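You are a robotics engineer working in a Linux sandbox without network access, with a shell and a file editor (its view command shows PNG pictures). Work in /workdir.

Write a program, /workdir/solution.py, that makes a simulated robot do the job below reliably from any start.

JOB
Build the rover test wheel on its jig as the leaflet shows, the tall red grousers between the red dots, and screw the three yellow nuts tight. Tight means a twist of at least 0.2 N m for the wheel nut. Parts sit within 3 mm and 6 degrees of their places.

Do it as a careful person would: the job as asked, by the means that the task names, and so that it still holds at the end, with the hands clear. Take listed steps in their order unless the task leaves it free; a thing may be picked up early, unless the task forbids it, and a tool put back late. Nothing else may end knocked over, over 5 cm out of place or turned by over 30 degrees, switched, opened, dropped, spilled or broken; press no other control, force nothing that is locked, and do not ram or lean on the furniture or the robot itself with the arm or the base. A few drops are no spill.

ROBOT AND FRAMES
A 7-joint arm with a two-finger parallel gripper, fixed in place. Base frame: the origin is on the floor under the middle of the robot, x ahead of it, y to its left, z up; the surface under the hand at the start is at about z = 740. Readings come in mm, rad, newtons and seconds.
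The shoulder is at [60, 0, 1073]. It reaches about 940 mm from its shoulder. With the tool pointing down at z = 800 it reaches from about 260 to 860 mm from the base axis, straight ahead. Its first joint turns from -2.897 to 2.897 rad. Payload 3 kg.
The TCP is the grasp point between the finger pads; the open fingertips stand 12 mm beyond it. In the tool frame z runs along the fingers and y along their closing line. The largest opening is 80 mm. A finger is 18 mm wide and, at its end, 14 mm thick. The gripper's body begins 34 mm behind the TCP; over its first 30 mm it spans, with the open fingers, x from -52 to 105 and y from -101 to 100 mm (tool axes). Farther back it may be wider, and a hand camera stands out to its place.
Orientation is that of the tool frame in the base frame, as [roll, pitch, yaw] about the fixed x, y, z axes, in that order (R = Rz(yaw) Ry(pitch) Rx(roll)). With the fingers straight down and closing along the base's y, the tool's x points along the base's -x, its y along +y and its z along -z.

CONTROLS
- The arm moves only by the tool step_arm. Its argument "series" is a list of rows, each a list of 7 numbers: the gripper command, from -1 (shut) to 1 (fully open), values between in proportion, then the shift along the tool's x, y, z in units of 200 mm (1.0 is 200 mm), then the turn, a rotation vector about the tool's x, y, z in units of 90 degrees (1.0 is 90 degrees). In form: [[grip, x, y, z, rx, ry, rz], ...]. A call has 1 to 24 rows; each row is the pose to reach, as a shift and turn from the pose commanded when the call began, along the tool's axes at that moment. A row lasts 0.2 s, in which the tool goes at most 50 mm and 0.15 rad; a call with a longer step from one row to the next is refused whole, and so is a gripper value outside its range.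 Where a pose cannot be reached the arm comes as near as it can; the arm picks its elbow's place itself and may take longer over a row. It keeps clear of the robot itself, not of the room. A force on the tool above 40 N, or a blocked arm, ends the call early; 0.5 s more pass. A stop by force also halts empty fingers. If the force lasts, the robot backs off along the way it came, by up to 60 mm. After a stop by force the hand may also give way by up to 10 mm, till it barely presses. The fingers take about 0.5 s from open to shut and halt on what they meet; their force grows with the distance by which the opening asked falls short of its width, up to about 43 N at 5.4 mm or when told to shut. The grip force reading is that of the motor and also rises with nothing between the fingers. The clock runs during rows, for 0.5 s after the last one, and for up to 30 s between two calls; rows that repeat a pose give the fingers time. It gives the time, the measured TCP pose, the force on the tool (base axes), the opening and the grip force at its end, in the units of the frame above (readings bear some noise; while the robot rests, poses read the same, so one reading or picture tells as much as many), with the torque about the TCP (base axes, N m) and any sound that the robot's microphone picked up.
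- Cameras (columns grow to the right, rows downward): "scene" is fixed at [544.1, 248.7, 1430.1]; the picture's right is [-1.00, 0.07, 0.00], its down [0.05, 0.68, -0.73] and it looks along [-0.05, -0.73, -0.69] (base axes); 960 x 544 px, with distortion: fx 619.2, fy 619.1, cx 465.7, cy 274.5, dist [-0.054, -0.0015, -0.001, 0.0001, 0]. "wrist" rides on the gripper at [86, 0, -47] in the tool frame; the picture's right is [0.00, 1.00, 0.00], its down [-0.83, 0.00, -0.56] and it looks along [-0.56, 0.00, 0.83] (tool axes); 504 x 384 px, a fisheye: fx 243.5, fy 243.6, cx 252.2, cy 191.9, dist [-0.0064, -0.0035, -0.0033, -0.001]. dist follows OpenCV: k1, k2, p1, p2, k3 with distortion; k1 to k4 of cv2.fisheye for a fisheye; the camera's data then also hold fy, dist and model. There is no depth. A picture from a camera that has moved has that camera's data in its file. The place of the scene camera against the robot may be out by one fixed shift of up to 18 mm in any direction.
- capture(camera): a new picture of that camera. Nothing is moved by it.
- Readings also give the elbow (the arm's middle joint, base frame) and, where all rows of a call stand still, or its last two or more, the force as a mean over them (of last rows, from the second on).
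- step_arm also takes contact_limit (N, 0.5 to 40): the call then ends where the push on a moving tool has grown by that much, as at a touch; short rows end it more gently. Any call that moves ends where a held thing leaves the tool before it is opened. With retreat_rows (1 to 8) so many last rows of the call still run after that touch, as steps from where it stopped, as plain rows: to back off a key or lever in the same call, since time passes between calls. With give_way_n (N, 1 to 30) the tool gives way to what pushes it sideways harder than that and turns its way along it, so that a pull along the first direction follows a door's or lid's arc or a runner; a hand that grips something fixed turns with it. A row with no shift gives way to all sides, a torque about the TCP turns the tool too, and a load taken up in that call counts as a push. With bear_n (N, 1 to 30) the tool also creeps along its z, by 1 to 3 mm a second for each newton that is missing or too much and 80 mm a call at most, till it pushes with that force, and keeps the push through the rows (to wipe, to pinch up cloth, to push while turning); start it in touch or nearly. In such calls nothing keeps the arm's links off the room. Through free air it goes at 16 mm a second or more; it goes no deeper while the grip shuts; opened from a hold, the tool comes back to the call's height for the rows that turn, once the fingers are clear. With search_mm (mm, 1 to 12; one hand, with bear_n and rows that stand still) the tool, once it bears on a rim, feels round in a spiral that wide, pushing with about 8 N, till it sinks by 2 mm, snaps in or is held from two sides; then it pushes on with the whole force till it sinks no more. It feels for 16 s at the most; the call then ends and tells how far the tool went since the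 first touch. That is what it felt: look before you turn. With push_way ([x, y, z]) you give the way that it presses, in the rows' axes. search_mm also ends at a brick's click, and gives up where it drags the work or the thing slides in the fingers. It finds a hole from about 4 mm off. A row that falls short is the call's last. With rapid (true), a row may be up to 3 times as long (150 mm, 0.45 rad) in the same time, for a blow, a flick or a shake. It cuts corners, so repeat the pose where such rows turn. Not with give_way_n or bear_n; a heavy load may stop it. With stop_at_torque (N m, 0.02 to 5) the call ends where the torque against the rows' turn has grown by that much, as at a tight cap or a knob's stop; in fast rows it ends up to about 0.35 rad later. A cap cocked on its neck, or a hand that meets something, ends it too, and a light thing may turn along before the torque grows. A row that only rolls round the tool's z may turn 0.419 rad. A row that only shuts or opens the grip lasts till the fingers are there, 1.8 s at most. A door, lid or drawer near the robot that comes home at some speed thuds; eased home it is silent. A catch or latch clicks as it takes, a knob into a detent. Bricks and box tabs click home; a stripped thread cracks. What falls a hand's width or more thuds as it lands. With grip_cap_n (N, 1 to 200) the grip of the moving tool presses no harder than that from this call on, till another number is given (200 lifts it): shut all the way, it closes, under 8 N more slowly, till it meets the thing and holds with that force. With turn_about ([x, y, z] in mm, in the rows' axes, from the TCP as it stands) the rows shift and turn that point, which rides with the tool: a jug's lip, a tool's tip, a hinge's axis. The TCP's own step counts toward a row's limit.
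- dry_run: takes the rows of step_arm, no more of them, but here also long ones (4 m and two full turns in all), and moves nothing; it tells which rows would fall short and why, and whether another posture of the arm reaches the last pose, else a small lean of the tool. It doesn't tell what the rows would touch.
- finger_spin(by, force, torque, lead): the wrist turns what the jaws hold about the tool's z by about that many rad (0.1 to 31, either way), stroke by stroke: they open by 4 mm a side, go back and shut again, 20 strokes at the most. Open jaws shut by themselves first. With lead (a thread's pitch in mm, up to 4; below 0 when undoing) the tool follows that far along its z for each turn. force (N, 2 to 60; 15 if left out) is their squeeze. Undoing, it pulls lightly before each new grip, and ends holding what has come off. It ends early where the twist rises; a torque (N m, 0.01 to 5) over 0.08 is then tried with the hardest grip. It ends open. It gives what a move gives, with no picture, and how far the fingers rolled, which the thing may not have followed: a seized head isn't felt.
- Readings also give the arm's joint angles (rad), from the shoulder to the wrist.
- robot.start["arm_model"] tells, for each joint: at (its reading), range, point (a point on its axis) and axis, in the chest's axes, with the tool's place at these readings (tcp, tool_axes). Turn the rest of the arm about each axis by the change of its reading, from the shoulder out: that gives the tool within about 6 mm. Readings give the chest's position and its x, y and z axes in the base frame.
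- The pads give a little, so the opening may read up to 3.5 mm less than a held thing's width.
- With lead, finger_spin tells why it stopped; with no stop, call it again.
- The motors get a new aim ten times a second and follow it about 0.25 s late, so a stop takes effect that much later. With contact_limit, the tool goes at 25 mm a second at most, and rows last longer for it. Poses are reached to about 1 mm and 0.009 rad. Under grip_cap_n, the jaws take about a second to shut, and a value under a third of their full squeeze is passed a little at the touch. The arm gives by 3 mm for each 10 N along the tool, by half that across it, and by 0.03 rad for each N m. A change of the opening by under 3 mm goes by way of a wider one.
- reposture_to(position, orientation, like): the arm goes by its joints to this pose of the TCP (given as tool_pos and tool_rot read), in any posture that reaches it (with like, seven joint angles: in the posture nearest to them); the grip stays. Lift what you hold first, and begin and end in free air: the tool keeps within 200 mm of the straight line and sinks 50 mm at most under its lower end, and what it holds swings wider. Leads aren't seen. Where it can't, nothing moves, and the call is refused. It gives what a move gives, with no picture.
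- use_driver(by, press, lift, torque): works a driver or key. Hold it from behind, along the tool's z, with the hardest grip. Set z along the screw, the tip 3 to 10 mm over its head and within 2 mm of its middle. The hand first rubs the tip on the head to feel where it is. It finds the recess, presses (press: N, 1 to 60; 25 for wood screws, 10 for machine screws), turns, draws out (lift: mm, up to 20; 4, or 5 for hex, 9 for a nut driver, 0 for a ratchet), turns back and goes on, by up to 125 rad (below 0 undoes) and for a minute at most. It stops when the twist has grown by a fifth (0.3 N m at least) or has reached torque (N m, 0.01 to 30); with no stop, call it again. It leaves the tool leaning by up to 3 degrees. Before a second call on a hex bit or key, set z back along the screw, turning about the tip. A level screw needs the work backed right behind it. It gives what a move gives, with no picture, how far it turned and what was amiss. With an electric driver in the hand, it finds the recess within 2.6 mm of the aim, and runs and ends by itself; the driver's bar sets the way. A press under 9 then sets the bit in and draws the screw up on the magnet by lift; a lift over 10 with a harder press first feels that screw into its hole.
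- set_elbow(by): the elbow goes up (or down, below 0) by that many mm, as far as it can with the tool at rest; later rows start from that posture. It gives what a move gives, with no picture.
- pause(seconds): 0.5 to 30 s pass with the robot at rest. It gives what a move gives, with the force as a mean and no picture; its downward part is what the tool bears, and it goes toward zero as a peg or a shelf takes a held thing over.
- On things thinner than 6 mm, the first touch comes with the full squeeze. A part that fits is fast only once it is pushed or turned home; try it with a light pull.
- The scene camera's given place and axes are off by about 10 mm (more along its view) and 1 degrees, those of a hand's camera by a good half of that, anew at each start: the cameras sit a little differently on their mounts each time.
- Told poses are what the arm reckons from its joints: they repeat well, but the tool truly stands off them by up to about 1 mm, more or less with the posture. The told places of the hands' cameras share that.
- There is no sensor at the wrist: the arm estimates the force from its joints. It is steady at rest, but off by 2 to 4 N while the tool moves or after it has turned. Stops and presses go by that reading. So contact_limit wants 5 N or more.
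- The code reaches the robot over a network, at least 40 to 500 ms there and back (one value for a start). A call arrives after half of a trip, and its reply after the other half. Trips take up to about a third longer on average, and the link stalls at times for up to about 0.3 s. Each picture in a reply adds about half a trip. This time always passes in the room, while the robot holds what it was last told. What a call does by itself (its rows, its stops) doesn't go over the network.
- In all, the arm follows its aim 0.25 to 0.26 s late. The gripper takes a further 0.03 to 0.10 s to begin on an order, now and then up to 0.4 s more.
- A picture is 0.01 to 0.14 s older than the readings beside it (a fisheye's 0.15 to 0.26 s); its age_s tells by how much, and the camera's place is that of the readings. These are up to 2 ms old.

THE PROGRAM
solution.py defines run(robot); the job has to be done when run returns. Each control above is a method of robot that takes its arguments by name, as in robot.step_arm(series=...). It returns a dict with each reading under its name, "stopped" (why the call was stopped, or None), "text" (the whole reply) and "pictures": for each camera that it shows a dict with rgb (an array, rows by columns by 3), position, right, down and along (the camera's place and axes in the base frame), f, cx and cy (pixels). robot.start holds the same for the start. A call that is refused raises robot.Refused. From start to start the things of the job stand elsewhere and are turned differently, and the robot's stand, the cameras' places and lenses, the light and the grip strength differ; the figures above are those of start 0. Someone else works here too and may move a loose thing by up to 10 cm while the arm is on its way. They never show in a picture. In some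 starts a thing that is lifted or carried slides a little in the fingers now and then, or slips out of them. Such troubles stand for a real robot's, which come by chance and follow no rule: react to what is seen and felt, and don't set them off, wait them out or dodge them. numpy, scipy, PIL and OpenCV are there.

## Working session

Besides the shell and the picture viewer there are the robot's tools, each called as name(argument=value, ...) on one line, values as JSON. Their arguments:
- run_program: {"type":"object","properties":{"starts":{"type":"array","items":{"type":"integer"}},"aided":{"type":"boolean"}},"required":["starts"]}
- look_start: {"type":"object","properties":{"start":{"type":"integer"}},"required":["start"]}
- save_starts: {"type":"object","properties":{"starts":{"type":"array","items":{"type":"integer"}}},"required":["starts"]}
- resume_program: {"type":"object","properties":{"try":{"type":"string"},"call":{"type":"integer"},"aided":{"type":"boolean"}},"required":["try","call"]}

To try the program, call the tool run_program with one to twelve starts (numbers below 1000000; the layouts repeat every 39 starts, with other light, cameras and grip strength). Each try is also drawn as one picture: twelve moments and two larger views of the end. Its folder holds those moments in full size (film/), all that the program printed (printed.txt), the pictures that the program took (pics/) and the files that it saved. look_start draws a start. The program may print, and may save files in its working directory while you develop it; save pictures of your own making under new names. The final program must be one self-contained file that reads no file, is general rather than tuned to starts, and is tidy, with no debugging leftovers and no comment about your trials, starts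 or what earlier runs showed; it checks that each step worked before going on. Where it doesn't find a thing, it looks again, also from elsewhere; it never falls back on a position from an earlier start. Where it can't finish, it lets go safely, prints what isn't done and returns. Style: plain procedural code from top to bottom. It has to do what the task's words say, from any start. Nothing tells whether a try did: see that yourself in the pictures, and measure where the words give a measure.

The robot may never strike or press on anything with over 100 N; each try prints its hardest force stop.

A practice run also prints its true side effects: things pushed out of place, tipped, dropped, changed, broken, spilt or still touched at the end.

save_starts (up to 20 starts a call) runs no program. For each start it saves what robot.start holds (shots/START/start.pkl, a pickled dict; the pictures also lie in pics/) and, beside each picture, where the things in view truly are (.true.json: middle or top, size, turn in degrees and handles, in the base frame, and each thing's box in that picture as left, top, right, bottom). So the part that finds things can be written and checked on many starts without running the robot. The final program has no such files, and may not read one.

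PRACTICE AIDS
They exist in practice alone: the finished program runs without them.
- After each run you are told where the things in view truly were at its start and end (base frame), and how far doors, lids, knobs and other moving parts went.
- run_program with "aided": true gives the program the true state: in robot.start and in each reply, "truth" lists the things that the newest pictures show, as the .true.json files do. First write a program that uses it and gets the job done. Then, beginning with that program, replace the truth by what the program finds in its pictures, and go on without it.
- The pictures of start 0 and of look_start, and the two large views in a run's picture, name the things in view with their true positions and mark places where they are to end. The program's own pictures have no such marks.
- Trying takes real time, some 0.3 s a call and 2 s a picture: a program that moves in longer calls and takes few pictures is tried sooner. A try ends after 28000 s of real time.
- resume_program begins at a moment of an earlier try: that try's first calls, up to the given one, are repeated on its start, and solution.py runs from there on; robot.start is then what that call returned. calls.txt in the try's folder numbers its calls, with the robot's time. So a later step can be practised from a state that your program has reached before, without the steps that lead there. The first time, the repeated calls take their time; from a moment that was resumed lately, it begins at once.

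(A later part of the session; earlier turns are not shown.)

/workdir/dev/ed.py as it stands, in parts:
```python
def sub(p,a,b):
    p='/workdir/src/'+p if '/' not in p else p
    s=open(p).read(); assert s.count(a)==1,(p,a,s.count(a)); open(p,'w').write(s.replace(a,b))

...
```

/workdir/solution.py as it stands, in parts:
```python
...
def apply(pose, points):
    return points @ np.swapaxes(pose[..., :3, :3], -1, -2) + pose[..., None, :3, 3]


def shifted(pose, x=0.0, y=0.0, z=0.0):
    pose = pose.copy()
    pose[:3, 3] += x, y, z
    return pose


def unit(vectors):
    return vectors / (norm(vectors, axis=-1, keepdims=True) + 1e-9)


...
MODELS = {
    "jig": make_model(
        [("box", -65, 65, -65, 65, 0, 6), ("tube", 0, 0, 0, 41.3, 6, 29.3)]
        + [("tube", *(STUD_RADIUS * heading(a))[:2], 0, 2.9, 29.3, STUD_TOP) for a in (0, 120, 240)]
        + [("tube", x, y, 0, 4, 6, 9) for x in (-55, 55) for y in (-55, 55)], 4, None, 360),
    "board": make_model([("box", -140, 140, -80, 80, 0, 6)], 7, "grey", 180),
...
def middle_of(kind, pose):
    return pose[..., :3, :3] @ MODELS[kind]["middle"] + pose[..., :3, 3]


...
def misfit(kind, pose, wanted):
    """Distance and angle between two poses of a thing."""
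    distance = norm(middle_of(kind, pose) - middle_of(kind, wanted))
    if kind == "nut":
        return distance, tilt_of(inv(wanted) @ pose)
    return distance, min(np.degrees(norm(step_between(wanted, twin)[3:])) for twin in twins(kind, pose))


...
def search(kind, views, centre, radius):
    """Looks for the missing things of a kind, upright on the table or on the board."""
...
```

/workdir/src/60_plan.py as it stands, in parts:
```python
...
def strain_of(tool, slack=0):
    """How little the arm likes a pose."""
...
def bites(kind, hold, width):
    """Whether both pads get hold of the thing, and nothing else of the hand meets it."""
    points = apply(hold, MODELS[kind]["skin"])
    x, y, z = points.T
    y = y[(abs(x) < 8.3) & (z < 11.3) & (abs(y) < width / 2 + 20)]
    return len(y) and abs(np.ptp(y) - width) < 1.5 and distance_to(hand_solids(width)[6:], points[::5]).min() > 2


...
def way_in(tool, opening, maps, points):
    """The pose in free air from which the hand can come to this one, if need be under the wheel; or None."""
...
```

```bash
cd /workdir && sed -n 840,1260p solution.py
```

```text
def overlaps(thing, other):
    body = apply(inv(other["pose"]) @ thing["pose"], MODELS[thing["kind"]]["body"])
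    return other["kind"] != "clip" and (distance_to(MODELS[other["kind"]]["solids"], body) < 0).mean() > 0.25


def is_new(found, quality):
    return found["quality"] > quality and not any(overlaps(found, other) for other in state["things"])


def add_best(kind, fits):
    """Takes the best of the fits into the known things, as long as things of the kind are missing."""
    for found in sorted(fits, key=lambda found: -found["quality"]):
        if missing(kind) and found["kind"] == kind and is_new(found, FOUND):
            state["things"].append(dict(kind=kind, pose=found["pose"], seat=None))


def search(kind, views, centre, radius):
    """Looks for the missing things of a kind, upright on the table or on the board."""
    if not missing(kind):
        return
    poses = [pose for height in ((0, 6) if MODELS[kind]["size"] < 40 else (0,)) for pose in
             sweep(kind, shifted(MODELS[kind]["rests"][0], z=height), views, centre, radius, missing(kind) + 1)
             if kind not in COUNT or level_at(middle_of(kind, pose))[0] == TABLE + height]
    add_best(kind, [fit_resting(kind, pose, views, state["things"]) for pose in poses])


def search_clips(views):
    """Looks for grousers in the clips of the parts board."""
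    for board in things_of("board"):
        ways = [pose @ np.array(CLIPS) for pose in twins("board", board["pose"])]
        clips = max(ways, key=lambda poses: sum(quick_score(kind, poses, views).sum() for kind in LENGTH))
        state["things"] += [dict(kind="clip", pose=pose, seat=None) for pose in clips]
        fits = [best_of(fit_resting(kind, pose, views, state["things"]) for kind in LENGTH) for pose in clips]
        for kind in LENGTH:
            add_best(kind, fits)


def blanked(view, kind):
    """The view without the edges and the colour of those known things that might pass for one of the kind."""
    colour, known = MODELS[kind]["colour"], np.zeros(view["free"].shape, np.uint8)
    for thing in state["things"] if colour == "black" else things_of(kind):
        points = MODELS[thing["kind"]]["skin"]
        if thing["kind"] in ("jig", "board", "flange", "rim", "keeper"):
            points = visible_edges(thing["kind"], thing["pose"], view["camera"][:3, 3], all_but(thing))[0]
        places = project(view, apply(thing["pose"], points))
        column, row = np.clip(places + 0.5, 0, np.array(known.shape[::-1]) - 1).astype(int).T
        known[row, column] = 1
    rest = 1 - cv2.dilate(known, np.ones((5, 5), np.uint8))
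    tint = {colour: colour_map(view, colour) * rest} if colour else {}
    return dict(view, field=view["field"] * rest[..., None], **tint)


def turned_round(kind, pose):
    middle = frame(*middle_of(kind, pose))
    return middle @ frame(yaw=180) @ inv(middle) @ pose


def scour(kind, views, centre, radius, likely):
    """Fits, the best first, of an unknown thing that lies any way up within radius of centre
    (low down, or on top of the wheel, as centre is) or stands in one of the likely poses."""
    fits = [fit_resting(kind, pose, views, state["things"], effort=0)
            for pose in likely if norm((middle_of(kind, pose) - centre)[:2]) < radius]
    views = [blanked(view, kind) for view in views]
    poses = []
    for rest in MODELS[kind]["rests"]:
        aloft = centre[2] - TABLE - middle_of(kind, rest)[2] + np.arange(-12, 13, 6)
        for height in (0, 6) if centre[2] < TABLE + 60 else aloft:
            poses += sweep(kind, shifted(rest, z=height), views, centre, radius, 3 if radius > 30 else 2)
    poses += [turned_round(kind, pose) for pose in poses]
    poses = np.array([fit(kind, pose, views, spread(5, 5, 0, 0, 0, 8), effort=40)["pose"] for pose in poses])
    poses = poses[np.argsort(-quick_score(kind, poses, views))[:8]]
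    fits += [fit_leaning(kind, pose, views, state["things"]) for pose in poses]
    return sorted(map(scrutinised, fits), key=lambda found: -found["quality"])


# ---------------------------------------------------------------- choosing grips and places

def grouser_grips(length):
    """By the blade, from back to tip, and, for one that lies, from end to end or across the back."""
    return ([((23, 0, 40), heading(90), 3, 0), ((23, 0, 40), heading(-90), 3, 2.5)]
            + [((length / 2, 0, z), heading(a), length, dislike)
               for a in (0, 180) for z, dislike in ((44, 4), (37, 4.5), (22.5, 5))]
            + [((x, 0, 22.5), (0, 0, side), 45, 4) for side in (-1, 1) for x in (4, length - 7)]
            + [((0, 0, 40), (0, side, 0), 9.6, 9) for side in (-1, 1)])


# Each grip: point for the TCP, closing line, width, and how little it is liked.
GRIPS = {
    "flange": [((0, 0, 23), heading(a), 27.5, 0) for a in range(0, 120, 15)],
    "rim": [((-51.7, 0, 46), heading(a), 16.7, 0) for a in (0, 180)],
    "keeper": [((0, 0, 19.2), heading(a), 25, 0) for a in range(0, 120, 15)],
    "nut": [((0, 0, 26), heading(0), 25, 0), ((0, 0, 20), heading(0), 25, 1)],
    **{kind: grouser_grips(length) for kind, length in LENGTH.items()},
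}
# The way from the first touch to the seat, and how much of it a part may slide down by itself.
DEPTH = {"flange": STUD_TOP - FLANGE_SEAT, "rim": STUD_TOP - RIM_SEAT, "keeper": STUD_TOP - KEEPER_SEAT,
         "nut": STUD_TOP - NUT_SEAT, "tall": 45.0, "low": 45.0}
SLIDE = {"flange": 50, "rim": 20, "keeper": 6, "nut": THREAD, "tall": 33, "low": 33}
PLAY = 13.0                 # the fingers open this much wider than the grip, or half of it where room is short
FINGERS = skin_of(hand_solids(0.1)[:6], 2.5)
BODY = skin_of(hand_solids(0.1)[6:], 7)
WRIST = skin_of([("tube", 0, 0, 0, 70, -70, -70)], 8)


def is_on_jig(kind, pose):
    return norm((middle_of(kind, pose) - jig_pose()[:3, 3])[:2]) < 75


def height_maps(things):
    """Heights of the table and the things on a 1 mm grid about the jig, widened by several margins."""
    heights = np.full((1200, 1200), TABLE, np.float32)
    for thing in things:
        points = apply(thing["pose"], MODELS[thing["kind"]]["skin"])
        column, row = np.clip(points[:, :2] - jig_pose()[:2, 3] + 600.5, 0, 1199).astype(int).T
        np.maximum.at(heights, (row, column), points[:, 2].astype(np.float32))
    return {margin: cv2.dilate(heights, cv2.getStructuringElement(cv2.MORPH_ELLIPSE, (2 * margin + 1,) * 2))
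            for margin in (1, 4, 12)}


def cells_at(grid, points):
    return pixels_at(grid, points[:, :2] - jig_pose()[:2, 3] + 600)


def depth_in(heights, points):
    return (cells_at(heights, points) - points[:, 2]).max()


def finger_points(tool, opening):
    return apply(tool, FINGERS + np.sign(FINGERS) * [0, opening / 2, 0])


def rise_of(tool, opening, maps, margins=(1, 4)):
    """How much higher the hand has to be to clear everything."""
    return max(depth_in(maps[margins[0]], finger_points(tool, opening)) + 0.5,
               depth_in(maps[margins[1]], apply(tool, BODY)) + 3, depth_in(maps[12], WRIST + wrist_of(tool)))


def strain_of(tool, slack=0):
    """How little the arm likes a pose."""
    numbers, stretch = tool_numbers(tool), stretch_of(tool)
    lean = np.degrees(norm(numbers[3:6]))
    if stretch > 715 + slack or lean > 66 + slack:
        return np.inf
    outward = np.degrees(np.arcsin(tool[:3, 2] @ heading(azimuth_of(tool[:3, 3]))))
    return (lean / 10 + max(0, abs(numbers[7]) - 135 + lean) / 12 + max(0, stretch - 695) / 8
            + max(0, outward - (stretch - 350) / 7) / 10)


def seats_for(kind):
    """The places on the wheel that still lack a part of the kind."""
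    if kind in LENGTH:
        seats = [rim["pose"] @ frame(yaw=a) @ frame(SLOT_BACK, 0, SLOT_FLOOR) for rim in things_of("rim")
                 for a in range(0, 360, 40) if (a % 120 == 0) == (kind == "tall")]
    elif kind == "nut":
        seats = [jig_pose() @ frame(yaw=a) @ frame(STUD_RADIUS, 0, NUT_SEAT) for a in (0, 120, 240)]
    else:
        seats = [jig_pose() @ frame(z=STUD_TOP - DEPTH[kind])]
    return [seat for seat in seats if not any(
        not is_loose(thing) and misfit(kind, thing["seat"], seat)[0] < 15 for thing in things_of(kind))]


def seat_near(kind, pose):
    return min((twin for seat in seats_for(kind) for twin in twins(kind, seat)),
               key=lambda twin: norm(step_between(twin, pose) * [1, 1, 1, 30, 30, 30]))


def room_map(maps, height):
    """Distance of each cell from anything that is at least that high."""
    return cv2.distanceTransform((maps[1] < TABLE + height).astype(np.uint8), cv2.DIST_L2, 3)


def awkwardness(spots, maps):
    """How hard it is for the hand to work at these places of the table."""
    reach = np.maximum(0, abs(norm((spots - SHOULDER)[:, :2], axis=1) - 560) - 90)
    tried = sum(100 * (norm((spots - place)[:, :2], axis=1) < 50) for place in state["cramped"])
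    room, headroom = (cells_at(room_map(maps, height), spots) for height in (2, 30))
    return reach + tried - np.minimum(room, 60) - np.minimum(headroom, 130)


def free_spots(thing, maps):
    """Three roomy places of the table between the things of the job, not too far from the thing."""
    grid = jig_pose()[:3, 3] + [(x, y, 0) for x, y in itertools.product(range(-300, 301, 20), repeat=2)]
    grid = grid[cells_at(room_map(maps, 2), grid) > MODELS[thing["kind"]]["size"]]
    spots = []
    for spot in grid[np.argsort(awkwardness(grid, maps) + norm(grid - thing["pose"][:3, 3], axis=1) / 10)]:
        if cv2.pointPolygonTest(state["ground"], spot[:2], False) > 0 and all(norm(spot - s) > 35 for s in spots):
            spots.append(spot)
    return spots[:3]


def places_for(thing, rests, maps):
    """For each of these ways for the thing to rest, a list of such poses on the table."""
    kind, spots = thing["kind"], free_spots(thing, maps)
    rests = [shifted(rest, *-middle_of(kind, rest)[:2], -apply(rest, MODELS[kind]["hull"])[:, 2].min()) for rest in rests]
    return [[frame(*spot, yaw) @ rest for spot in spots for yaw in range(0, 360, 30)] for rest in rests]


def plan_put(kind, hold, opening, goals, maps, slack=0, bound=np.inf, via=()):
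    """Cost and goal for a thing that has the pose hold in the tool frame; no goal if none is cheaper than bound."""
    best = bound, None
    if not goals:
        return best
    fall = SLIDE[kind] if is_on_jig(kind, goals[0]) else 15 * (tilt_of(goals[0]) > 60)
    turns = sorted(twins(kind, np.eye(4)), key=lambda turn: (goals[0] @ turn @ inv(hold))[2, 2])
    poses = [goal @ turn for goal in goals for turn in (turns if is_on_jig(kind, goal) else turns[:1])]
    for strain, pose in sorted(((strain_of(pose @ inv(hold), slack), pose) for pose in poses), key=lambda pair: pair[0]):
        if strain >= best[0]:
            break
        rise = max(0.0, rise_of(pose @ inv(hold), opening, maps))
        if rise <= fall + slack and strain + rise / 10 < best[0]:
            if can_reach(*via, pose @ inv(hold)):
                best = strain + rise / 10 - 0.2, pose
            elif via and not can_reach(*via):
                break
    return best


def grips_on(thing):
    """Cost, tool pose and width of each way to take the thing, the likeliest first."""
    kind, grips = thing["kind"], []
    for pose in twins(kind, thing["pose"]):
        for point, direction, width, dislike in GRIPS[kind]:
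            across = pose[:3, :3] @ direction
            if abs(across[2]) > 0.35 or kind in LENGTH and pose[2, 2] < -0.7:
                continue
            if abs(across[2]) < 0.2 and tilt_of(pose) > 60:
                across = unit(across * [1, 1, 0])
            down = unit(across * across[2] - [0, 0, 1])
            upright = frame(*apply(pose, point)[0])
            upright[:3, :3] = np.column_stack([np.cross(across, down), across, down])
            detour = norm(step_between(state["aim"], upright)[3:]) / 10
            for lean in range(-50, 51, 5):
                tool = upright @ frame(pitch=lean)
                grips.append((dislike + detour + strain_of(tool), tool, width))
    return sorted(grips, key=lambda grip: grip[0])


def bites(kind, hold, width):
    """Whether both pads get hold of the thing, and nothing else of the hand meets it."""
    points = apply(hold, MODELS[kind]["skin"])
    x, y, z = points.T
    y = y[(abs(x) < 8.3) & (z < 11.3) & (abs(y) < width / 2 + 20)]
    return len(y) and abs(np.ptp(y) - width) < 1.5 and distance_to(hand_solids(width)[6:], points[::5]).min() > 2


def plan_pick(thing, goals, maps):
    """Tool pose, width and opening of the best grip by which the thing can be brought to a goal, or None."""
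    kind, best_cost, best = thing["kind"], np.inf, None
    shallowest = 5 if any(is_on_jig(kind, goal) for goal in goals) else 20
    for (cost, tool, width), play in itertools.product(grips_on(thing), (PLAY, PLAY / 2)):
        if cost >= best_cost:
            break
        rise = max(0.0, rise_of(tool, width + play, maps))
        tool = shifted(tool, z=rise)
        hold = inv(tool) @ thing["pose"]
        if rise <= shallowest and all(bites(kind, shifted(hold, *slip * tool[:3, :3].T @ unit(tool[:3, 0] * [1, 1, 0])), width)
                                      for slip in (-3, 3)):
            cost += rise / 3 + (PLAY - play) / 4 + np.clip(rise_of(tool, width + play, maps, (4, 12)), 0, 1)
            strain, goal = plan_put(kind, hold, width + play, goals, maps, bound=best_cost - cost, via=[tool])
            if goal is not None:
                best_cost, best = cost + strain, (tool, width, width + play)
    return best


def points_near(place, things):
    points = np.vstack([apply(thing["pose"], MODELS[thing["kind"]]["skin"][::7]) for thing in things])
    return points[norm(points - place, axis=1) < 280]


def is_clear(tool, shift, opening, points):
    """Whether the hand misses the points all along a shift."""
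    return all(distance_to(hand_solids(opening), apply(inv(tool), points - share * shift)).min() > 1
               for share in np.linspace(0, 1, 9))


def way_in(tool, opening, maps, points):
    """The pose in free air from which the hand can come to this one, if need be under the wheel; or None."""
    back = -80 * unit(tool[:3, 2] * [1, 1, 0.3])
    outside = shifted(tool, *back)
    if (strain_of(tool) < np.inf and rise_of(outside, opening, maps, (4, 4)) < 0
            and is_clear(tool, back, opening, points) and can_reach(outside, tool)):
        return outside
    return None


def plan_snatch(thing, maps):
    """Tool pose, the pose to come from, and the opening to take hold of a thing anyhow; or None."""
    middle = middle_of(thing["kind"], thing["pose"])
    skin, around = apply(thing["pose"], MODELS[thing["kind"]]["skin"]), points_near(middle, state["things"])
    grips = []
    for yaw, lean, short, rise in itertools.product(range(0, 360, 15), range(-30, 46, 15), range(-24, 25, 8), (0, 4, 9)):
        tool = frame(*middle, yaw) @ frame(short) @ DOWN @ frame(pitch=lean)
        width = 2 * abs(apply(inv(tool), skin)[:, 1]).max()
        opening = min(width + PLAY, 80)
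        tips = finger_points(tool, opening)[::5]
        tool = shifted(tool, z=rise + max(0, (level_at(tips) + 1.5 - tips[:, 2]).max()))
        x, _, z = apply(inv(tool), skin).T
        bite = ((abs(x) < 8) & (z < 10)).mean()
        if bite > 0.03 and width < 84:
            grips.append((strain_of(tool) + opening / 10 - 30 * min(bite, 0.3), tool, opening))
    for cost, tool, opening in sorted(grips, key=lambda grip: grip[0]):
        outside = way_in(tool, opening, maps, around)
        if outside is not None:
            return tool, outside, opening
    return None


def plan_drag(thing, maps):
    """Tool pose with a fingertip just over a thing, the pose to come from, the opening,
    and the shift that draws the thing toward the open table; or None."""
    middle, own = middle_of(thing["kind"], thing["pose"]), height_maps([thing])[1]
    body, around = apply(thing["pose"], MODELS[thing["kind"]]["body"]), points_near(middle, all_but(thing))
    shifts = np.array([60 * heading(angle) for angle in range(0, 360, 20)])
    swept = body + shifts[:, None, None] * np.linspace(0.1, 1, 10)[:, None, None]
    blocked = sum((distance_to(MODELS[other["kind"]]["solids"], apply(inv(other["pose"]), swept)) < 0).mean((1, 2))
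                  for other in all_but(thing))
    shifts = shifts[np.argsort(awkwardness(middle + shifts, maps) + 2000 * blocked)[:4]]
    hull = apply(thing["pose"], MODELS[thing["kind"]]["hull"])
    spots = [hull[np.argsort(hull @ heading(angle))[:len(hull) // 12]].mean(0) for angle in range(0, 360, 45)]
    spots += [0.6 * spot + 0.4 * middle for spot in spots[::2]]
    touches = []
    for spot, yaw, lean, (opening, side) in itertools.product(
            spots, range(0, 360, 15), (-40, -20, -8, 0, 8, 20, 40), ((0, 0), (80, -47), (80, 47))):
        tool = frame(*spot, yaw) @ DOWN @ frame(pitch=lean) @ frame(0, side, -12)
        touches.append((strain_of(tool) + opening / 40 + norm(spot - middle) / 10, tool, opening))
    for cost, tool, opening in sorted(touches, key=lambda touch: touch[0]):
        tool = shifted(tool, z=depth_in(own, finger_points(tool, opening)))
        if cost == np.inf or not is_clear(tool, np.zeros(3), opening, around[::10]):
            continue
        shift = next((shift for shift in shifts if is_clear(tool, shift, opening, around)
                      and strain_of(shifted(tool, *shift)) < np.inf), None)
        outside = None if shift is None else way_in(shifted(tool, z=5), opening, maps, around)
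        if outside is not None:
            return shifted(tool, z=5), outside, opening, shift
    return None


def plan_scoop(thing, maps):
    """Like plan_snatch, for a flange that stands on its knob: the hand leans far enough to turn it over
    afterwards, and pushes the open fingers onto the disc, which is a little too wide for them."""
    if thing["kind"] == "flange" and tilt_of(thing["pose"]) > 170:
        top = thing["pose"][:3, 3]
        tools = [frame(*top, yaw) @ frame(20, 0, -4.5) @ DOWN @ frame(pitch=50) for yaw in range(0, 360, 10)]
        for tool in sorted(tools, key=strain_of):
            outside = way_in(tool, 80, maps, points_near(top, all_but(thing)))
            if outside is not None:
                return tool, outside, 80
    return None


# ---------------------------------------------------------------- handling the parts
# state["held"] is the thing in the fingers, state["hold"] its pose in the tool frame,
# state["width"] its width there and state["loose"] the opening that frees it.

def way_to(goal):
    """Poses from here to the goal, all within reach; a grouser is led round the wheel, not over it."""
    way = [state["aim"], goal]
    if is_near(*way, 60, 20):
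        return way
    berth = 100 if state["held"] and state["held"]["kind"] in LENGTH else 0
    for _ in range(3):
        for k in range(len(way) - 1, 0, -1):
            pose = tool_from((tool_numbers(way[k - 1]) + tool_numbers(way[k])) / 2)
            outward = (pose - jig_pose())[:2, 3]
            way.insert(k, shifted(pose, *unit(outward) * max(0, berth - norm(outward))))
    return [way[0]] + [drawn_in(pose, 715) for pose in way[1:-1]] + [goal]


def travel(goal):
    """Goes up, across and down to the pose, no higher than it takes to clear all that is known."""
    held = state["held"]
    maps = height_maps(all_but(held))
    way = way_to(goal)
    top = max(TABLE + 75, state["aim"][2, 3], goal[2, 3])
    for pose in path_through(way, 12):
        top = max(top, pose[2, 3] + rise_of(pose, max(state["opening"], state["grip"]), maps, (12, 12)) + 8)
        if held:
            load = apply(pose @ state["hold"], MODELS[held["kind"]]["skin"][::7])
            top = max(top, pose[2, 3] + depth_in(maps[12], load) + 12)
    way = [shifted(pose, z=top - pose[2, 3]) for pose in way]
    return move(way[0], *way, goal, stride=35, turn=0.148, rest=1)


def straighten_arm():
    """Brings the elbow back up when it has swung far to one side."""
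    if abs(state["joints"][2]) > 0.7:
        numbers = tool_numbers(state["aim"]) * [1, 1, 0, 0, 0, 0, 1, 0.7] + [0, 0, TABLE + 230, 0, 0, 0, 0, 0]
        if travel(drawn_in(tool_from(numbers), 650)):
            reposture(state["aim"])


def forget(thing):
    """Strikes off a thing that is no longer where it was, so that it is looked for there."""
    state["things"], state["lost"] = all_but(thing), middle_of(thing["kind"], thing["pose"])


def confirm(thing, views):
    """Fits a loose thing anew where it was last seen, and forgets it if the last view shows that it is gone.
    Tells whether it is still there."""
    kind, others, eye = thing["kind"], all_but(thing), views[-1]["camera"][:3, 3]
    if len(visible_edges(kind, thing["pose"], eye, others)[0]) < 0.55 * len(visible_edges(kind, thing["pose"], eye)[0]):
        return True
    stayed = fit(kind, thing["pose"], views, spread(1, 1, 0.3, 0.1, 0.1, 1.5), others, effort=0)
    moved = fit_resting(kind, thing["pose"], views, others)
    found = moved if moved["quality"] > 1.2 * stayed["quality"] or MODELS[kind]["marks"] else stayed
    last = fit(kind, found["pose"], views[-1:], spread(0.3, 0.3, 0.3, 0, 0, 0), others, effort=0)
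    if last["quality"] < FAINT:
        forget(thing)
        return False
    thing["pose"] = found["pose"]
    return True


def pick_up(thing, tool, width, opening):
    """Takes a loose thing by the planned grip, with two looks on the way down. Tells whether it is held."""
    planned, hold = thing["pose"], inv(tool) @ thing["pose"]
    state.update(grip=opening, misses=state["misses"] + 1)
    if not travel(shifted(tool, z=75)):
        return False
    lies_flat = thing["kind"] in LENGTH and abs(planned[2, 1]) > 0.9
    views = []
```

```bash
cd /workdir && sed -n 1260,1662p solution.py
```

```text
    views = []
    for height, stride in ((28, 5), (-2, 2) if lies_flat else (0, 4)):
        views.append(look())
        if not confirm(thing, views) or not is_near(thing["pose"], planned, 8, 8):
            return False
        tool = thing["pose"] @ inv(hold)
        ease_to(shifted(tool, z=height), 7, stride)
    if is_near(state["tool"], tool, 3.5, 3):
        set_grip(0)
        if abs(state["opening"] - width + 0.6) < 1.7:
            x, _, z = step_between(state["tool"], tool)[:3]
            state.update(held=thing, width=width, loose=opening, hold=shifted(hold, x, 0, z), misses=0)
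            return True
        set_grip(opening)
    forget(thing)
    return False


def is_holding():
    return state["opening"] > state["width"] / 3


def gauge_hold(view):
    """Measures how the held thing sits in the fingers: as it was taken, slid down, askew, tilted or dangling."""
    kind, tool = state["held"]["kind"], view["tool"]
    plumb = tool @ frame(pitch=np.degrees(np.arctan2(-tool[2, 0], -tool[2, 2])))
    guesses = ((spread(0.8, 0.5, 0.8, 0.7, 1.5, 0.7), 0, 1.7), (spread(0.8, 0.5, 12, 0.7, 3, 0.7), 200, 1.4),
               (spread(3, 0.5, 3, 1, 2, 20), 200, 1.1), (spread(7, 0.5, 10, 1, 20, 1), 300, 1.0),
               (spread(15, 0.5, 25, 1, 45, 1), 1500, 0.85))
    fits = [(fit(kind, tool @ state["hold"], [view], reach, pivot=plumb, effort=effort), odds)
            for reach, effort, odds in guesses]
    caution = 0.6 if state["opening"] < 5 else 1.0      # shut fingers hide less, so the picture counts for more
    found = max(fits, key=lambda pair: pair[0]["quality"] * pair[1] ** caution)[0]
    state["hold"] = inv(tool) @ found["pose"]


def let_go():
    """Opens the fingers; a thing that has left them before is lost."""
    thing, state["held"] = state["held"], None
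    thing["pose"] = state["tool"] @ state["hold"]
    if not is_holding():
        forget(thing)
    set_grip(state["loose"])


def refit_rim(view):
    """The rim has a little play on the studs."""
    rim = things_of("rim")[0]
    found = fit("rim", rim["pose"], [view], spread(0.5, 0.5, 0.1, 0.05, 0.05, 0.7), all_but(rim), effort=0)
    if found["quality"] > FOUND:
        rim["pose"] = found["pose"]


def feel_for_hole():
    reply = send(np.zeros((2, 6)), bear_n=5, search_mm=3, push_way=(-state["aim"][2, :3]).tolist())
    return "sank" in (reply["stopped"] or "")


def push_in(tool, depth, rise):
    """Lowers the held part from over its seat, where the hand would have the pose tool, till it is
    rise over it. Where it meets an edge, it feels for the hole. Tells whether it went in."""
    def height():
        return state["tool"][2, 3] - tool[2, 3]

    enough = max(rise + 3, depth / 2)
    ease_to(shifted(tool, z=depth + 4), 8)
    is_free = is_holding() and ease_to(shifted(tool, z=max(depth - 8, rise)), 7)
    for _ in range(3):
        if not is_holding() or not is_free and (height() < enough or not feel_for_hole()) or height() < rise + 1.5:
            break
        is_free = move(shifted(state["aim"], z=rise - height()), stride=5, contact_limit=14)
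    return height() < enough and norm((state["tool"] - tool)[:2, 3]) < 6


def insert():
    """Brings the held part to its seat, as far down as the hand can go with it. Tells whether it went in."""
    thing, kind = state["held"], state["held"]["kind"]
    maps = height_maps(all_but(thing))
    seat = plan_put(kind, state["hold"], state["loose"], seats_for(kind), maps, slack=3)[1]
    for _ in range(4):
        if seat is None or not travel(shifted(seat @ inv(state["hold"]), z=DEPTH[kind] + 16)):
            break
        view = look()
        if not is_holding():
            break
        gauge_hold(view)
        if kind in LENGTH:
            thing["pose"] = state["tool"] @ state["hold"]
            refit_rim(view)
            seat = seat_near(kind, seat)
        tool = seat @ inv(state["hold"])
        if is_near(state["aim"], shifted(tool, z=DEPTH[kind] + 16), 9, 4):
            if push_in(tool, DEPTH[kind], max(THREAD * (kind == "nut"), rise_of(tool, state["loose"], maps))):
                return True
            state["lost"] = seat[:3, 3]
            ease_to(shifted(state["tool"], z=tool[2, 3] + DEPTH[kind] + 6 - state["tool"][2, 3]), 30)
    return False


def set_down(choices):
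    """Puts the held thing down in a pose from the first list of choices that serves, else right where it is."""
    thing = state["held"]
    maps = height_maps(all_but(thing))
    for goals in choices:
        goal = plan_put(thing["kind"], state["hold"], state["loose"], goals, maps, slack=3)[1] if is_holding() else None
        if goal is not None and travel(shifted(goal @ inv(state["hold"]), z=25)):
            gauge_hold(look())
            tool = goal @ inv(state["hold"])
            if strain_of(tool, 8) < np.inf:
                ease_to(shifted(tool, z=max(rise_of(tool, state["loose"], maps) - 2, -1.5)), 6, 2)
                let_go()
                thing["pose"] = goal
                return
    if is_holding():
        ease_to(shifted(state["aim"], z=TABLE - state["aim"][2, 3]), 6, 2)
    let_go()


def lift_hand():
    move(shifted(state["aim"], z=50), stride=15)


def snatch(thing):
    """Takes hold of a thing anyhow and leaves it on the open table, to be looked at afresh; a flange that
    stood on its knob is tipped over its edge there. Tells whether there was a way to try."""
    maps = height_maps(all_but(thing))
    scoop, state["misses"] = plan_scoop(thing, maps), 0
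    grip = scoop or plan_snatch(thing, maps)
    if not grip:
        return False
    tool, outside, state["grip"] = grip
    state["cramped"].append(tool[:3, 3])
    if travel(outside):
        ease_to(tool, 7, 3)
        state.update(held=thing, width=3, loose=state["grip"], hold=inv(state["tool"]) @ thing["pose"])
        set_grip(0)
        ease_to(outside, 25)
        turned = [DOWN @ frame(pitch=lean) @ state["hold"] for lean in (-65, -58) if scoop]
        set_down(places_for(thing, turned + [thing["pose"]], maps))
        forget(thing)
        lift_hand()
    return True


def drag(thing):
    """Draws a thing that can't be gripped where it is along under a fingertip, to be looked at afresh.
    Tells whether there was a way to try."""
    touch, state["misses"] = plan_drag(thing, height_maps(all_but(thing))), 0
    if not touch:
        return False
    tool, outside, state["grip"], shift = touch
    if travel(outside):
        if ease_to(tool, 7, 3):
            ease_to(shifted(tool, z=-8), 5, 1)
            pressing = shifted(tool, z=state["tool"][2, 3] - tool[2, 3] - 2.5)
            move(pressing, shifted(pressing, *shift), stride=4, contact_limit=20)
        ease_to(shifted(state["tool"], z=8), 25)
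        ease_to(shifted(state["aim"], *(outside - tool)[:3, 3]), 12)
        thing["pose"] = shifted(thing["pose"], *shift)
        forget(thing)
    return True


# ---------------------------------------------------------------- screwing

def roll(angle, lead=0.0):
    """Turns the hand about its own axis. Tells whether nothing stopped it."""
    turns = np.radians(np.linspace(0, angle, int(abs(angle) / 23) + 2)[1:])
    return not send([np.r_[0, 0, lead * turn / (2 * np.pi), 0, 0, turn] for turn in turns])["stopped"]


def over_nut(seat, height, twist):
    """Tool pose in line with a stud, to grip a nut that stands at that height over its seat."""
    return frame(*seat[:3, 3], yaw=azimuth_of(seat[:3, 3]) + WRIST_MIDDLE + twist) @ frame(z=height + 28) @ DOWN


def takes_torque(torque, turns):
    """Turns the nut with the hardest grip, lets go and takes the wrist back from the end of its range.
    Tells whether the twist rose to the torque."""
    reply = record(state["robot"].finger_spin(by=2 * np.pi * turns, force=60, torque=torque, lead=PITCH))
    set_grip(38)
    if state["joints"][6] > 0:
        roll(-180)
    return "rose to the torque" in (reply["stopped"] or "")


def screw_down(seat, height):
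    """Runs a nut down from that height with the wrist, in a grip too light to strain the thread,
    and then tightens it. Tells whether it took the torque."""
    state["grip"] = 38.0
    if not travel(over_nut(seat, height + 20, 135)) or not ease_to(over_nut(seat, height, 135), 12):
        return False
    for _ in range(round(height / PITCH * 360 / 270)):
        set_grip(22)
        is_running = state["opening"] > 23 and roll(270, PITCH)
        set_grip(34)
        if not is_running or not roll(-270):
            return False
    return takes_torque(TORQUE, 1.3) or takes_torque(TIGHT, 0.5)


# ---------------------------------------------------------------- the job

def look_at(point, *stands):
    """Views of a point; each stand is the turn, distance and lean of one view."""
    views = []
    for stand in stands:
        pose = view_pose(point, *stand)
        state["grip"] = 80.0
        if state["things"]:
            travel(shifted(pose, z=max(0, rise_of(pose, 80, height_maps(state["things"]), (12, 12)) + 10)))
        else:
            move(pose, rest=1)
        views.append(look())
    return views


def look_round(point, distance):
    """Three views of a point, from where the wheel doesn't hide it."""
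    toward = angle_of(jig_pose()[:3, 3] - point) - azimuth_of(point)
    turns = sorted((toward - 85, toward, toward + 85), key=lambda turn: wrap(turn - WRIST_MIDDLE))
    if tool_numbers(state["aim"])[7] > wrap(turns[1] - WRIST_MIDDLE):
        turns.reverse()
    return look_at(point, *[(turn, distance) for turn in turns])


def find_jig():
    """Finds the jig, first where the scene camera suggests it and then round that camera's aim,
    and calibrates the hand camera on it. Returns the views, or none if there is no jig."""
    scene = make_view(state["robot"].start["pictures"]["scene"], 80)
    guesses = [spot_jig(scene, aim_point(scene), 500)["pose"][:3, 3]]
    guesses += [SHOULDER + 570 * heading(azimuth_of(aim_point(scene)) + angle) for angle in (0, 30, -30)]
    for guess, radius in zip(guesses, (120, 200, 200, 200)):
        unfold(view_pose(np.r_[guess[:2], TABLE], 0, 340))
        views = [look()]
        sight = spot_jig(views[0], guess, radius)
        if sight["quality"] > FOUND:
            centre = np.r_[sight["pose"][:2, 3], TABLE + 30]
            views += look_at(centre, (-85, 220), (0, 200, 20), (90, 220), (175, 250))
            jig = calibrate(views, centre)
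            if jig["quality"] > SURE:
                state["things"] = [dict(kind="jig", pose=jig["pose"], seat=None)]
                return views
            state["mount"] = np.zeros(6)
    return []


def find_parts(views):
    """Finds the things round the jig, and the ground that they stand on, where parts may be put down."""
    centre = jig_pose()[:3, 3]
    search("leaflet", views, centre, 400)
    views = views + look_at(sweep("board", np.eye(4), views, centre, 400, 1)[0][:3, 3], (90, 240), (20, 260))
    for kind in ("leaflet", "rim", "keeper", "flange", "board"):
        search(kind, views, centre, 400)
    search_clips(views)
    search("nut", views, centre, 400)
    for kind in COUNT:
        hunt(kind, all_places())
    feet = np.vstack([apply(thing["pose"], MODELS[thing["kind"]]["hull"]) for thing in state["things"]])
    state["ground"] = cv2.convexHull(feet[feet[:, 2] < TABLE + 10, :2].astype(np.float32))


def all_places():
    """Middles of patches that cover the top of the wheel and the table round the jig;
    first comes the place where something was lost, if any, and then the patches nearest to it."""
    jig = jig_pose()[:3, 3]
    near = ((200, 120), (200, 240), (200, 180), (200, 60), (200, 300), (110, 0))
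    far = ((400, 135), (400, 100), (400, 225), (400, 260))
    near, far = ([jig + radius * heading(azimuth_of(jig) + angle) for radius, angle in ring] for ring in (near, far))
    near.append(jig + [0, 0, 103])
    if state["lost"] is None:
        return near + far
    lost = np.r_[state["lost"][:2], TABLE]
    return sorted([lost] + near, key=lambda place: norm(place - lost)) + far


def hunt(kind, places):
    """Looks about these places for the missing things of a kind, and takes a closer look at what may be one."""
    likely = seats_for(kind) + [clip["pose"] for clip in things_of("clip") if kind in LENGTH]
    size = MODELS[kind]["size"]
    for place in places:
        if not missing(kind):
            return
        leads = scour(kind, look_round(place, 240), place, 150 if place[2] < TABLE + 60 else 70, likely)
        spots, fits = [], []
        for lead in leads:
            spot = middle_of(kind, lead["pose"])
            if missing(kind) and len(spots) < 3 and is_new(lead, FAINT) and all(norm(spot - s) > size for s in spots):
                spots.append(spot)
                fits += scour(kind, look_round(spot, 110 + 1.5 * size), spot, 20, likely + [lead["pose"]])[:1]
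                add_best(kind, [found for found in fits if found["quality"] > SURE])
        add_best(kind, fits)


def height_over(seat, thing, views):
    """Fits a part on the wheel, and tells how far it stands over its seat."""
    kind, half = thing["kind"], DEPTH[thing["kind"]] / 2
    home = fit(kind, seat, views, spread(0.7, 0.7, 0.7, 0.3, 0.3, 1.5), all_but(thing), effort=0)
    high = fit(kind, shifted(seat, z=half), views, spread(0.7, 0.7, half, 2, 2, 2), all_but(thing))
    found = high if high["quality"] > 1.1 * home["quality"] else home
    height = (middle_of(kind, found["pose"]) - middle_of(kind, seat))[2]
    thing["pose"] = found["pose"]
    return height if scrutinised(found)["quality"] > FOUND else np.inf


def check_seat(thing, views):
    """Looks, if need be from more sides, whether a part has reached its seat, or a nut its thread."""
    kind, thing["seat"] = thing["kind"], None
    seat, limit = seat_near(kind, thing["pose"]), 2 + THREAD * (kind == "nut")
    height = height_over(seat, thing, views)
    if height > limit:
        height = height_over(seat, thing, look_round(seat[:3, 3], 190))
    if height < limit:
        thing.update(seat=seat, height=max(height, 0.0), pose=seat if kind in LENGTH else thing["pose"])


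def fasten(nut):
    """Screws a nut that is on its stud down and tight, and looks whether it is down."""
    for _ in range(3):
        took_torque = screw_down(nut["seat"], nut["height"])
        lift_hand()
        check_seat(nut, [look()])
        nut["tight"] = took_torque and not is_loose(nut) and nut["height"] < 2
        if nut["tight"] or is_loose(nut):
            return


def advance(thing):
    """One go at putting a loose part on the wheel, or, where no grip serves for that, at standing
    or laying it on a better place. Tells whether there was a way to try."""
    kind, origin = thing["kind"], thing["pose"]
    if misfit(kind, origin, seat_near(kind, origin))[0] < THREAD + 2:
        check_seat(thing, look_round(origin[:3, 3], 170))
        if not is_loose(thing):
            return True
    maps = height_maps(all_but(thing))
    choices = [seats_for(kind)] + places_for(thing, MODELS[kind]["rests"][:4], maps)
    for rank, goals in enumerate(choices):
        grip = plan_pick(thing, goals, maps)
        if grip:
            break
    else:
        return False
    if rank > 1:
        state["cramped"].append(middle_of(kind, origin))
    if not pick_up(thing, *grip):
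        lift_hand()
    elif rank == 0 and insert():
        let_go()
        lift_hand()
        check_seat(thing, [look()])
    else:
        set_down(choices[max(rank, 1):] + [[origin]])
        lift_hand()
    return True


def build(kind):
    """Puts all parts of a kind on the wheel, fallen ones first. Tells whether they all sit."""
    for _ in range(COUNT[kind] + 25):
        if state["lost"] is not None or not any(map(is_loose, things_of(kind))):
            hunt(kind, all_places())
            state["lost"] = None
        loose = sorted(filter(is_loose, things_of(kind)),
                       key=lambda thing: norm((thing["pose"] - jig_pose())[:3, 3]) + 500 * abs(thing["pose"][2, 2]))
        straighten_arm()
        ways = (advance, snatch, drag) if state["misses"] < 3 else (snatch, drag, advance)
        goes = sorted(itertools.product(ways, loose), key=lambda go: abs(go[1]["pose"][2, 2]) > 0.7)
        if not any(way(thing) for way, thing in goes):
            break
        for thing in loose:
            if kind == "nut" and not is_loose(thing):
                fasten(thing)
    return count_done(kind) == COUNT[kind]


def count_done(kind):
    return sum(not is_loose(thing) and thing.get("tight", True) for thing in things_of(kind))


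def run(robot):
    mounted = told_camera(robot.start["pictures"]["wrist"]) @ inv(CAMERA)
    state.update(robot=robot, grip=80.0, mount=np.zeros(6), camera_shift=mounted[:3, 3] - robot.start["tool_pos"],
                 things=[], held=None, lost=None, cramped=[], misses=0)
    record(robot.start)
    views = find_jig()
    if not views:
        print("Not done: the jig was not found, so nothing is built.")
        return
    find_parts(views)
    for kind in COUNT:
        if not build(kind):
            break
    for nut in things_of("nut"):
        if not is_loose(nut):
            fasten(nut)
    state["grip"] = 80.0
    travel(view_pose(jig_pose()[:3, 3] + [0, 0, 70], WRIST_MIDDLE, 240, 20))
    for kind in COUNT:
        if count_done(kind) < COUNT[kind]:
            print(f"Not done: {COUNT[kind] - count_done(kind)} of {COUNT[kind]} {NAMES[kind]}")
    if all(count_done(kind) == COUNT[kind] for kind in COUNT):
        print("The wheel is built and its three nuts are tight.")
```

```bash
cd /workdir && awk 'length>120{print FILENAME": "FNR": "length": "$0}' src/*.py | grep -v "#D" ; python3 - <<'E'
import ast,re,collections
s=open('solution.py').read()
t=ast.parse(s)
names=collections.Counter(n.id for n in ast.walk(t) if isinstance(n,ast.Name) and isinstance(n.ctx,ast.Load))
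for n in t.body:
    if isinstance(n,ast.FunctionDef):
        if not names[n.name]: print('unused fn',n.name)
        st={x.id for x in ast.walk(n) if isinstance(x,ast.Name) and isinstance(x.ctx,ast.Store)}|{a.arg for a in n.args.args}
        ld={x.id for x in ast.walk(n) if isinstance(x,ast.Name) and isinstance(x.ctx,ast.Load)}
        u=st-ld-{'_'}
        if u: print(n.name,u)
    elif isinstance(n,ast.Assign):
        for x in ast.walk(n.targets[0]):
            if isinstance(x,ast.Name) and not names[x.id]: print('unused',x.id)
print(re.findall(r'state\["(\w+)"\]',s) and collections.Counter(re.findall(r'state\["(\w+)"\]',s)))
print(grep:= [l for l in s.splitlines() if re.search(r'print\(|open\(|trial|debug|truth',l)])
E
cat dev/build.py
```

```text
src/30_vision.py: 151: 123:     for scale, number, keep in ((1, 3 * count, 30), (0.4, count, 20), (0.2, count, 10), (0.1, count, 5), (0.05, count, 1)):
src/30_vision.py: 215: 121:     """The fit, marked down if only one of several views, one half of the thing or edges of one direction bear it out."""
src/35_calibration.py: 40: 121:     sights = [s for s in sights if s["quality"] > 0.6 * jig["quality"] and misfit("jig", s["pose"], jig["pose"])[1] < 10]
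src/60_plan.py: 119: 122:     rests = [shifted(rest, *-middle_of(kind, rest)[:2], -apply(rest, MODELS[kind]["hull"])[:, 2].min()) for rest in rests]
src/60_plan.py: 131: 121:     for strain, pose in sorted(((strain_of(pose @ inv(hold), slack), pose) for pose in poses), key=lambda pair: pair[0]):
src/60_plan.py: 181: 127:         if rise <= shallowest and all(bites(kind, shifted(hold, *slip * tool[:3, :3].T @ unit(tool[:3, 0] * [1, 1, 0])), width)
src/60_plan.py: 217: 121:     for yaw, lean, short, rise in itertools.product(range(0, 360, 15), range(-30, 46, 15), range(-24, 25, 8), (0, 4, 9)):
plan_snatch {'cost'}
unused fn run
Counter({'aim': 20, 'things': 17, 'tool': 14, 'hold': 13, 'held': 10, 'grip': 9, 'robot': 8, 'opening': 6, 'loose': 6, 'lost': 6, 'mount': 5, 'misses': 4, 'cramped': 3, 'ground': 2, 'width': 2, 'joints': 2, 'camera_shift': 1})
['        print("Not done: the jig was not found, so nothing is built.")', '            print(f"Not done: {COUNT[kind] - count_done(kind)} of {COUNT[kind]} {NAMES[kind]}")', '        print("The wheel is built and its three nuts are tight.")']
import glob,sys,re
final='final' in sys.argv
extra=[a for a in sys.argv[1:] if a.endswith('.py')]
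text=''.join(open(f).read().rstrip('\n')+'\n\n\n' for f in sorted(glob.glob('/workdir/src/*.py')))
if final:
    text=''.join(l for l in text.splitlines(True) if not l.rstrip().endswith('#D')).rstrip('\n')+'\n'
else:
    text+=open('/workdir/dev/debug.py').read()
    for e in extra: text+='\n\n'+open(e).read()
compile(text,'s','exec')
open('/workdir/solution.py','w').write(text)
print(len(text.splitlines()),'lines')
```

```bash
cd /workdir && cp -r src src_036 && python3 - <<'E'
exec(open('dev/ed.py').read())
import inspect
print(open('dev/ed.py').read())
E
grep -n "cost" src/60_plan.py | grep "#D"
```

```text
def sub(p,a,b):
    p='/workdir/src/'+p if '/' not in p else p
    s=open(p).read(); assert s.count(a)==1,(p,a,s.count(a)); open(p,'w').write(s.replace(a,b))

def rep(p,name,new):
    import re
    p='/workdir/src/'+p; s=open(p).read()
    m=re.search(r'^def '+name+r'\(.*?(?=\n\n\n|\Z)',s,re.S|re.M); assert m,name
    open(p,'w').write((s[:m.start()]+new.strip('\n')+s[m.end():]).replace('\n'*6,'\n'*3).rstrip('\n')+'\n')

187:    note("plan", desc(thing), "cost %.1f" % best_cost, best and np.array([*best[1:], np.degrees(np.arcsin(best[0][2, 0])), tool_numbers(best[0])[7], stretch_of(best[0])]).round())  #D
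230:            note("plan", desc(thing), "cost %.1f" % cost, np.array([99, opening, np.degrees(np.arcsin(tool[2, 0])), tool_numbers(tool)[7], stretch_of(tool)]).round())  #D
261:            note("plan", desc(thing), "cost %.1f" % cost, np.array([88, opening, np.degrees(np.arcsin(tool[2, 0])), tool_numbers(tool)[7], stretch_of(tool), *shift[:2]]).round())  #D
```

```bash
cd /workdir && python3 - <<'E'
exec(open('dev/ed.py').read())
sub('30_vision.py','''    for scale, number, keep in ((1, 3 * count, 30), (0.4, count, 20), (0.2, count, 10), (0.1, count, 5), (0.05, count, 1)):
''','''    for scale, keep in ((1, 30), (0.4, 20), (0.2, 10), (0.1, 5), (0.05, 1)):
        number = 3 * count if scale == 1 else count
''')
sub('30_vision.py','''"""The fit, marked down if only one of several views, one half of the thing or edges of one direction bear it out."""''',
'''"""The fit, marked down if only one of the views, one half of the thing or one direction of edges bear it out."""''')
sub('35_calibration.py','''    sights = [s for s in sights if s["quality"] > 0.6 * jig["quality"] and misfit("jig", s["pose"], jig["pose"])[1] < 10]
''','''    sights = [sight for sight in sights
              if sight["quality"] > 0.6 * jig["quality"] and misfit("jig", sight["pose"], jig["pose"])[1] < 10]
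''')
sub('60_plan.py','''    rests = [shifted(rest, *-middle_of(kind, rest)[:2], -apply(rest, MODELS[kind]["hull"])[:, 2].min()) for rest in rests]
''','''    rests = [shifted(rest, *-middle_of(kind, rest)[:2], -apply(rest, MODELS[kind]["hull"])[:, 2].min())
             for rest in rests]
''')
sub('60_plan.py','''    for strain, pose in sorted(((strain_of(pose @ inv(hold), slack), pose) for pose in poses), key=lambda pair: pair[0]):
''','''    strains = [strain_of(pose @ inv(hold), slack) for pose in poses]
    for strain, pose in sorted(zip(strains, poses), key=lambda pair: pair[0]):
''')
sub('60_plan.py','''        if rise <= shallowest and all(bites(kind, shifted(hold, *slip * tool[:3, :3].T @ unit(tool[:3, 0] * [1, 1, 0])), width)
                                      for slip in (-3, 3)):
''','''        sideways = tool[:3, :3].T @ unit(tool[:3, 0] * [1, 1, 0])
        if rise <= shallowest and all(bites(kind, shifted(hold, *slip * sideways), width) for slip in (-3, 3)):
''')
sub('60_plan.py','''    for yaw, lean, short, rise in itertools.product(range(0, 360, 15), range(-30, 46, 15), range(-24, 25, 8), (0, 4, 9)):
''','''    for yaw, lean, short, rise in itertools.product(
            range(0, 360, 15), range(-30, 46, 15), range(-24, 25, 8), (0, 4, 9)):
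''')
sub('60_plan.py','''    for cost, tool, opening in sorted(grips, key=lambda grip: grip[0]):
        outside = way_in(tool, opening, maps, around)''','''    for _, tool, opening in sorted(grips, key=lambda grip: grip[0]):
        outside = way_in(tool, opening, maps, around)''')
sub('60_plan.py','''"cost %.1f" % cost, np.array([99,''','''"cost %.1f" % _, np.array([99,''')
E
python3 dev/build.py final; awk 'length>120{print FNR": "length}' solution.py; python3 -c "import solution"
```

```text
1667 lines
```

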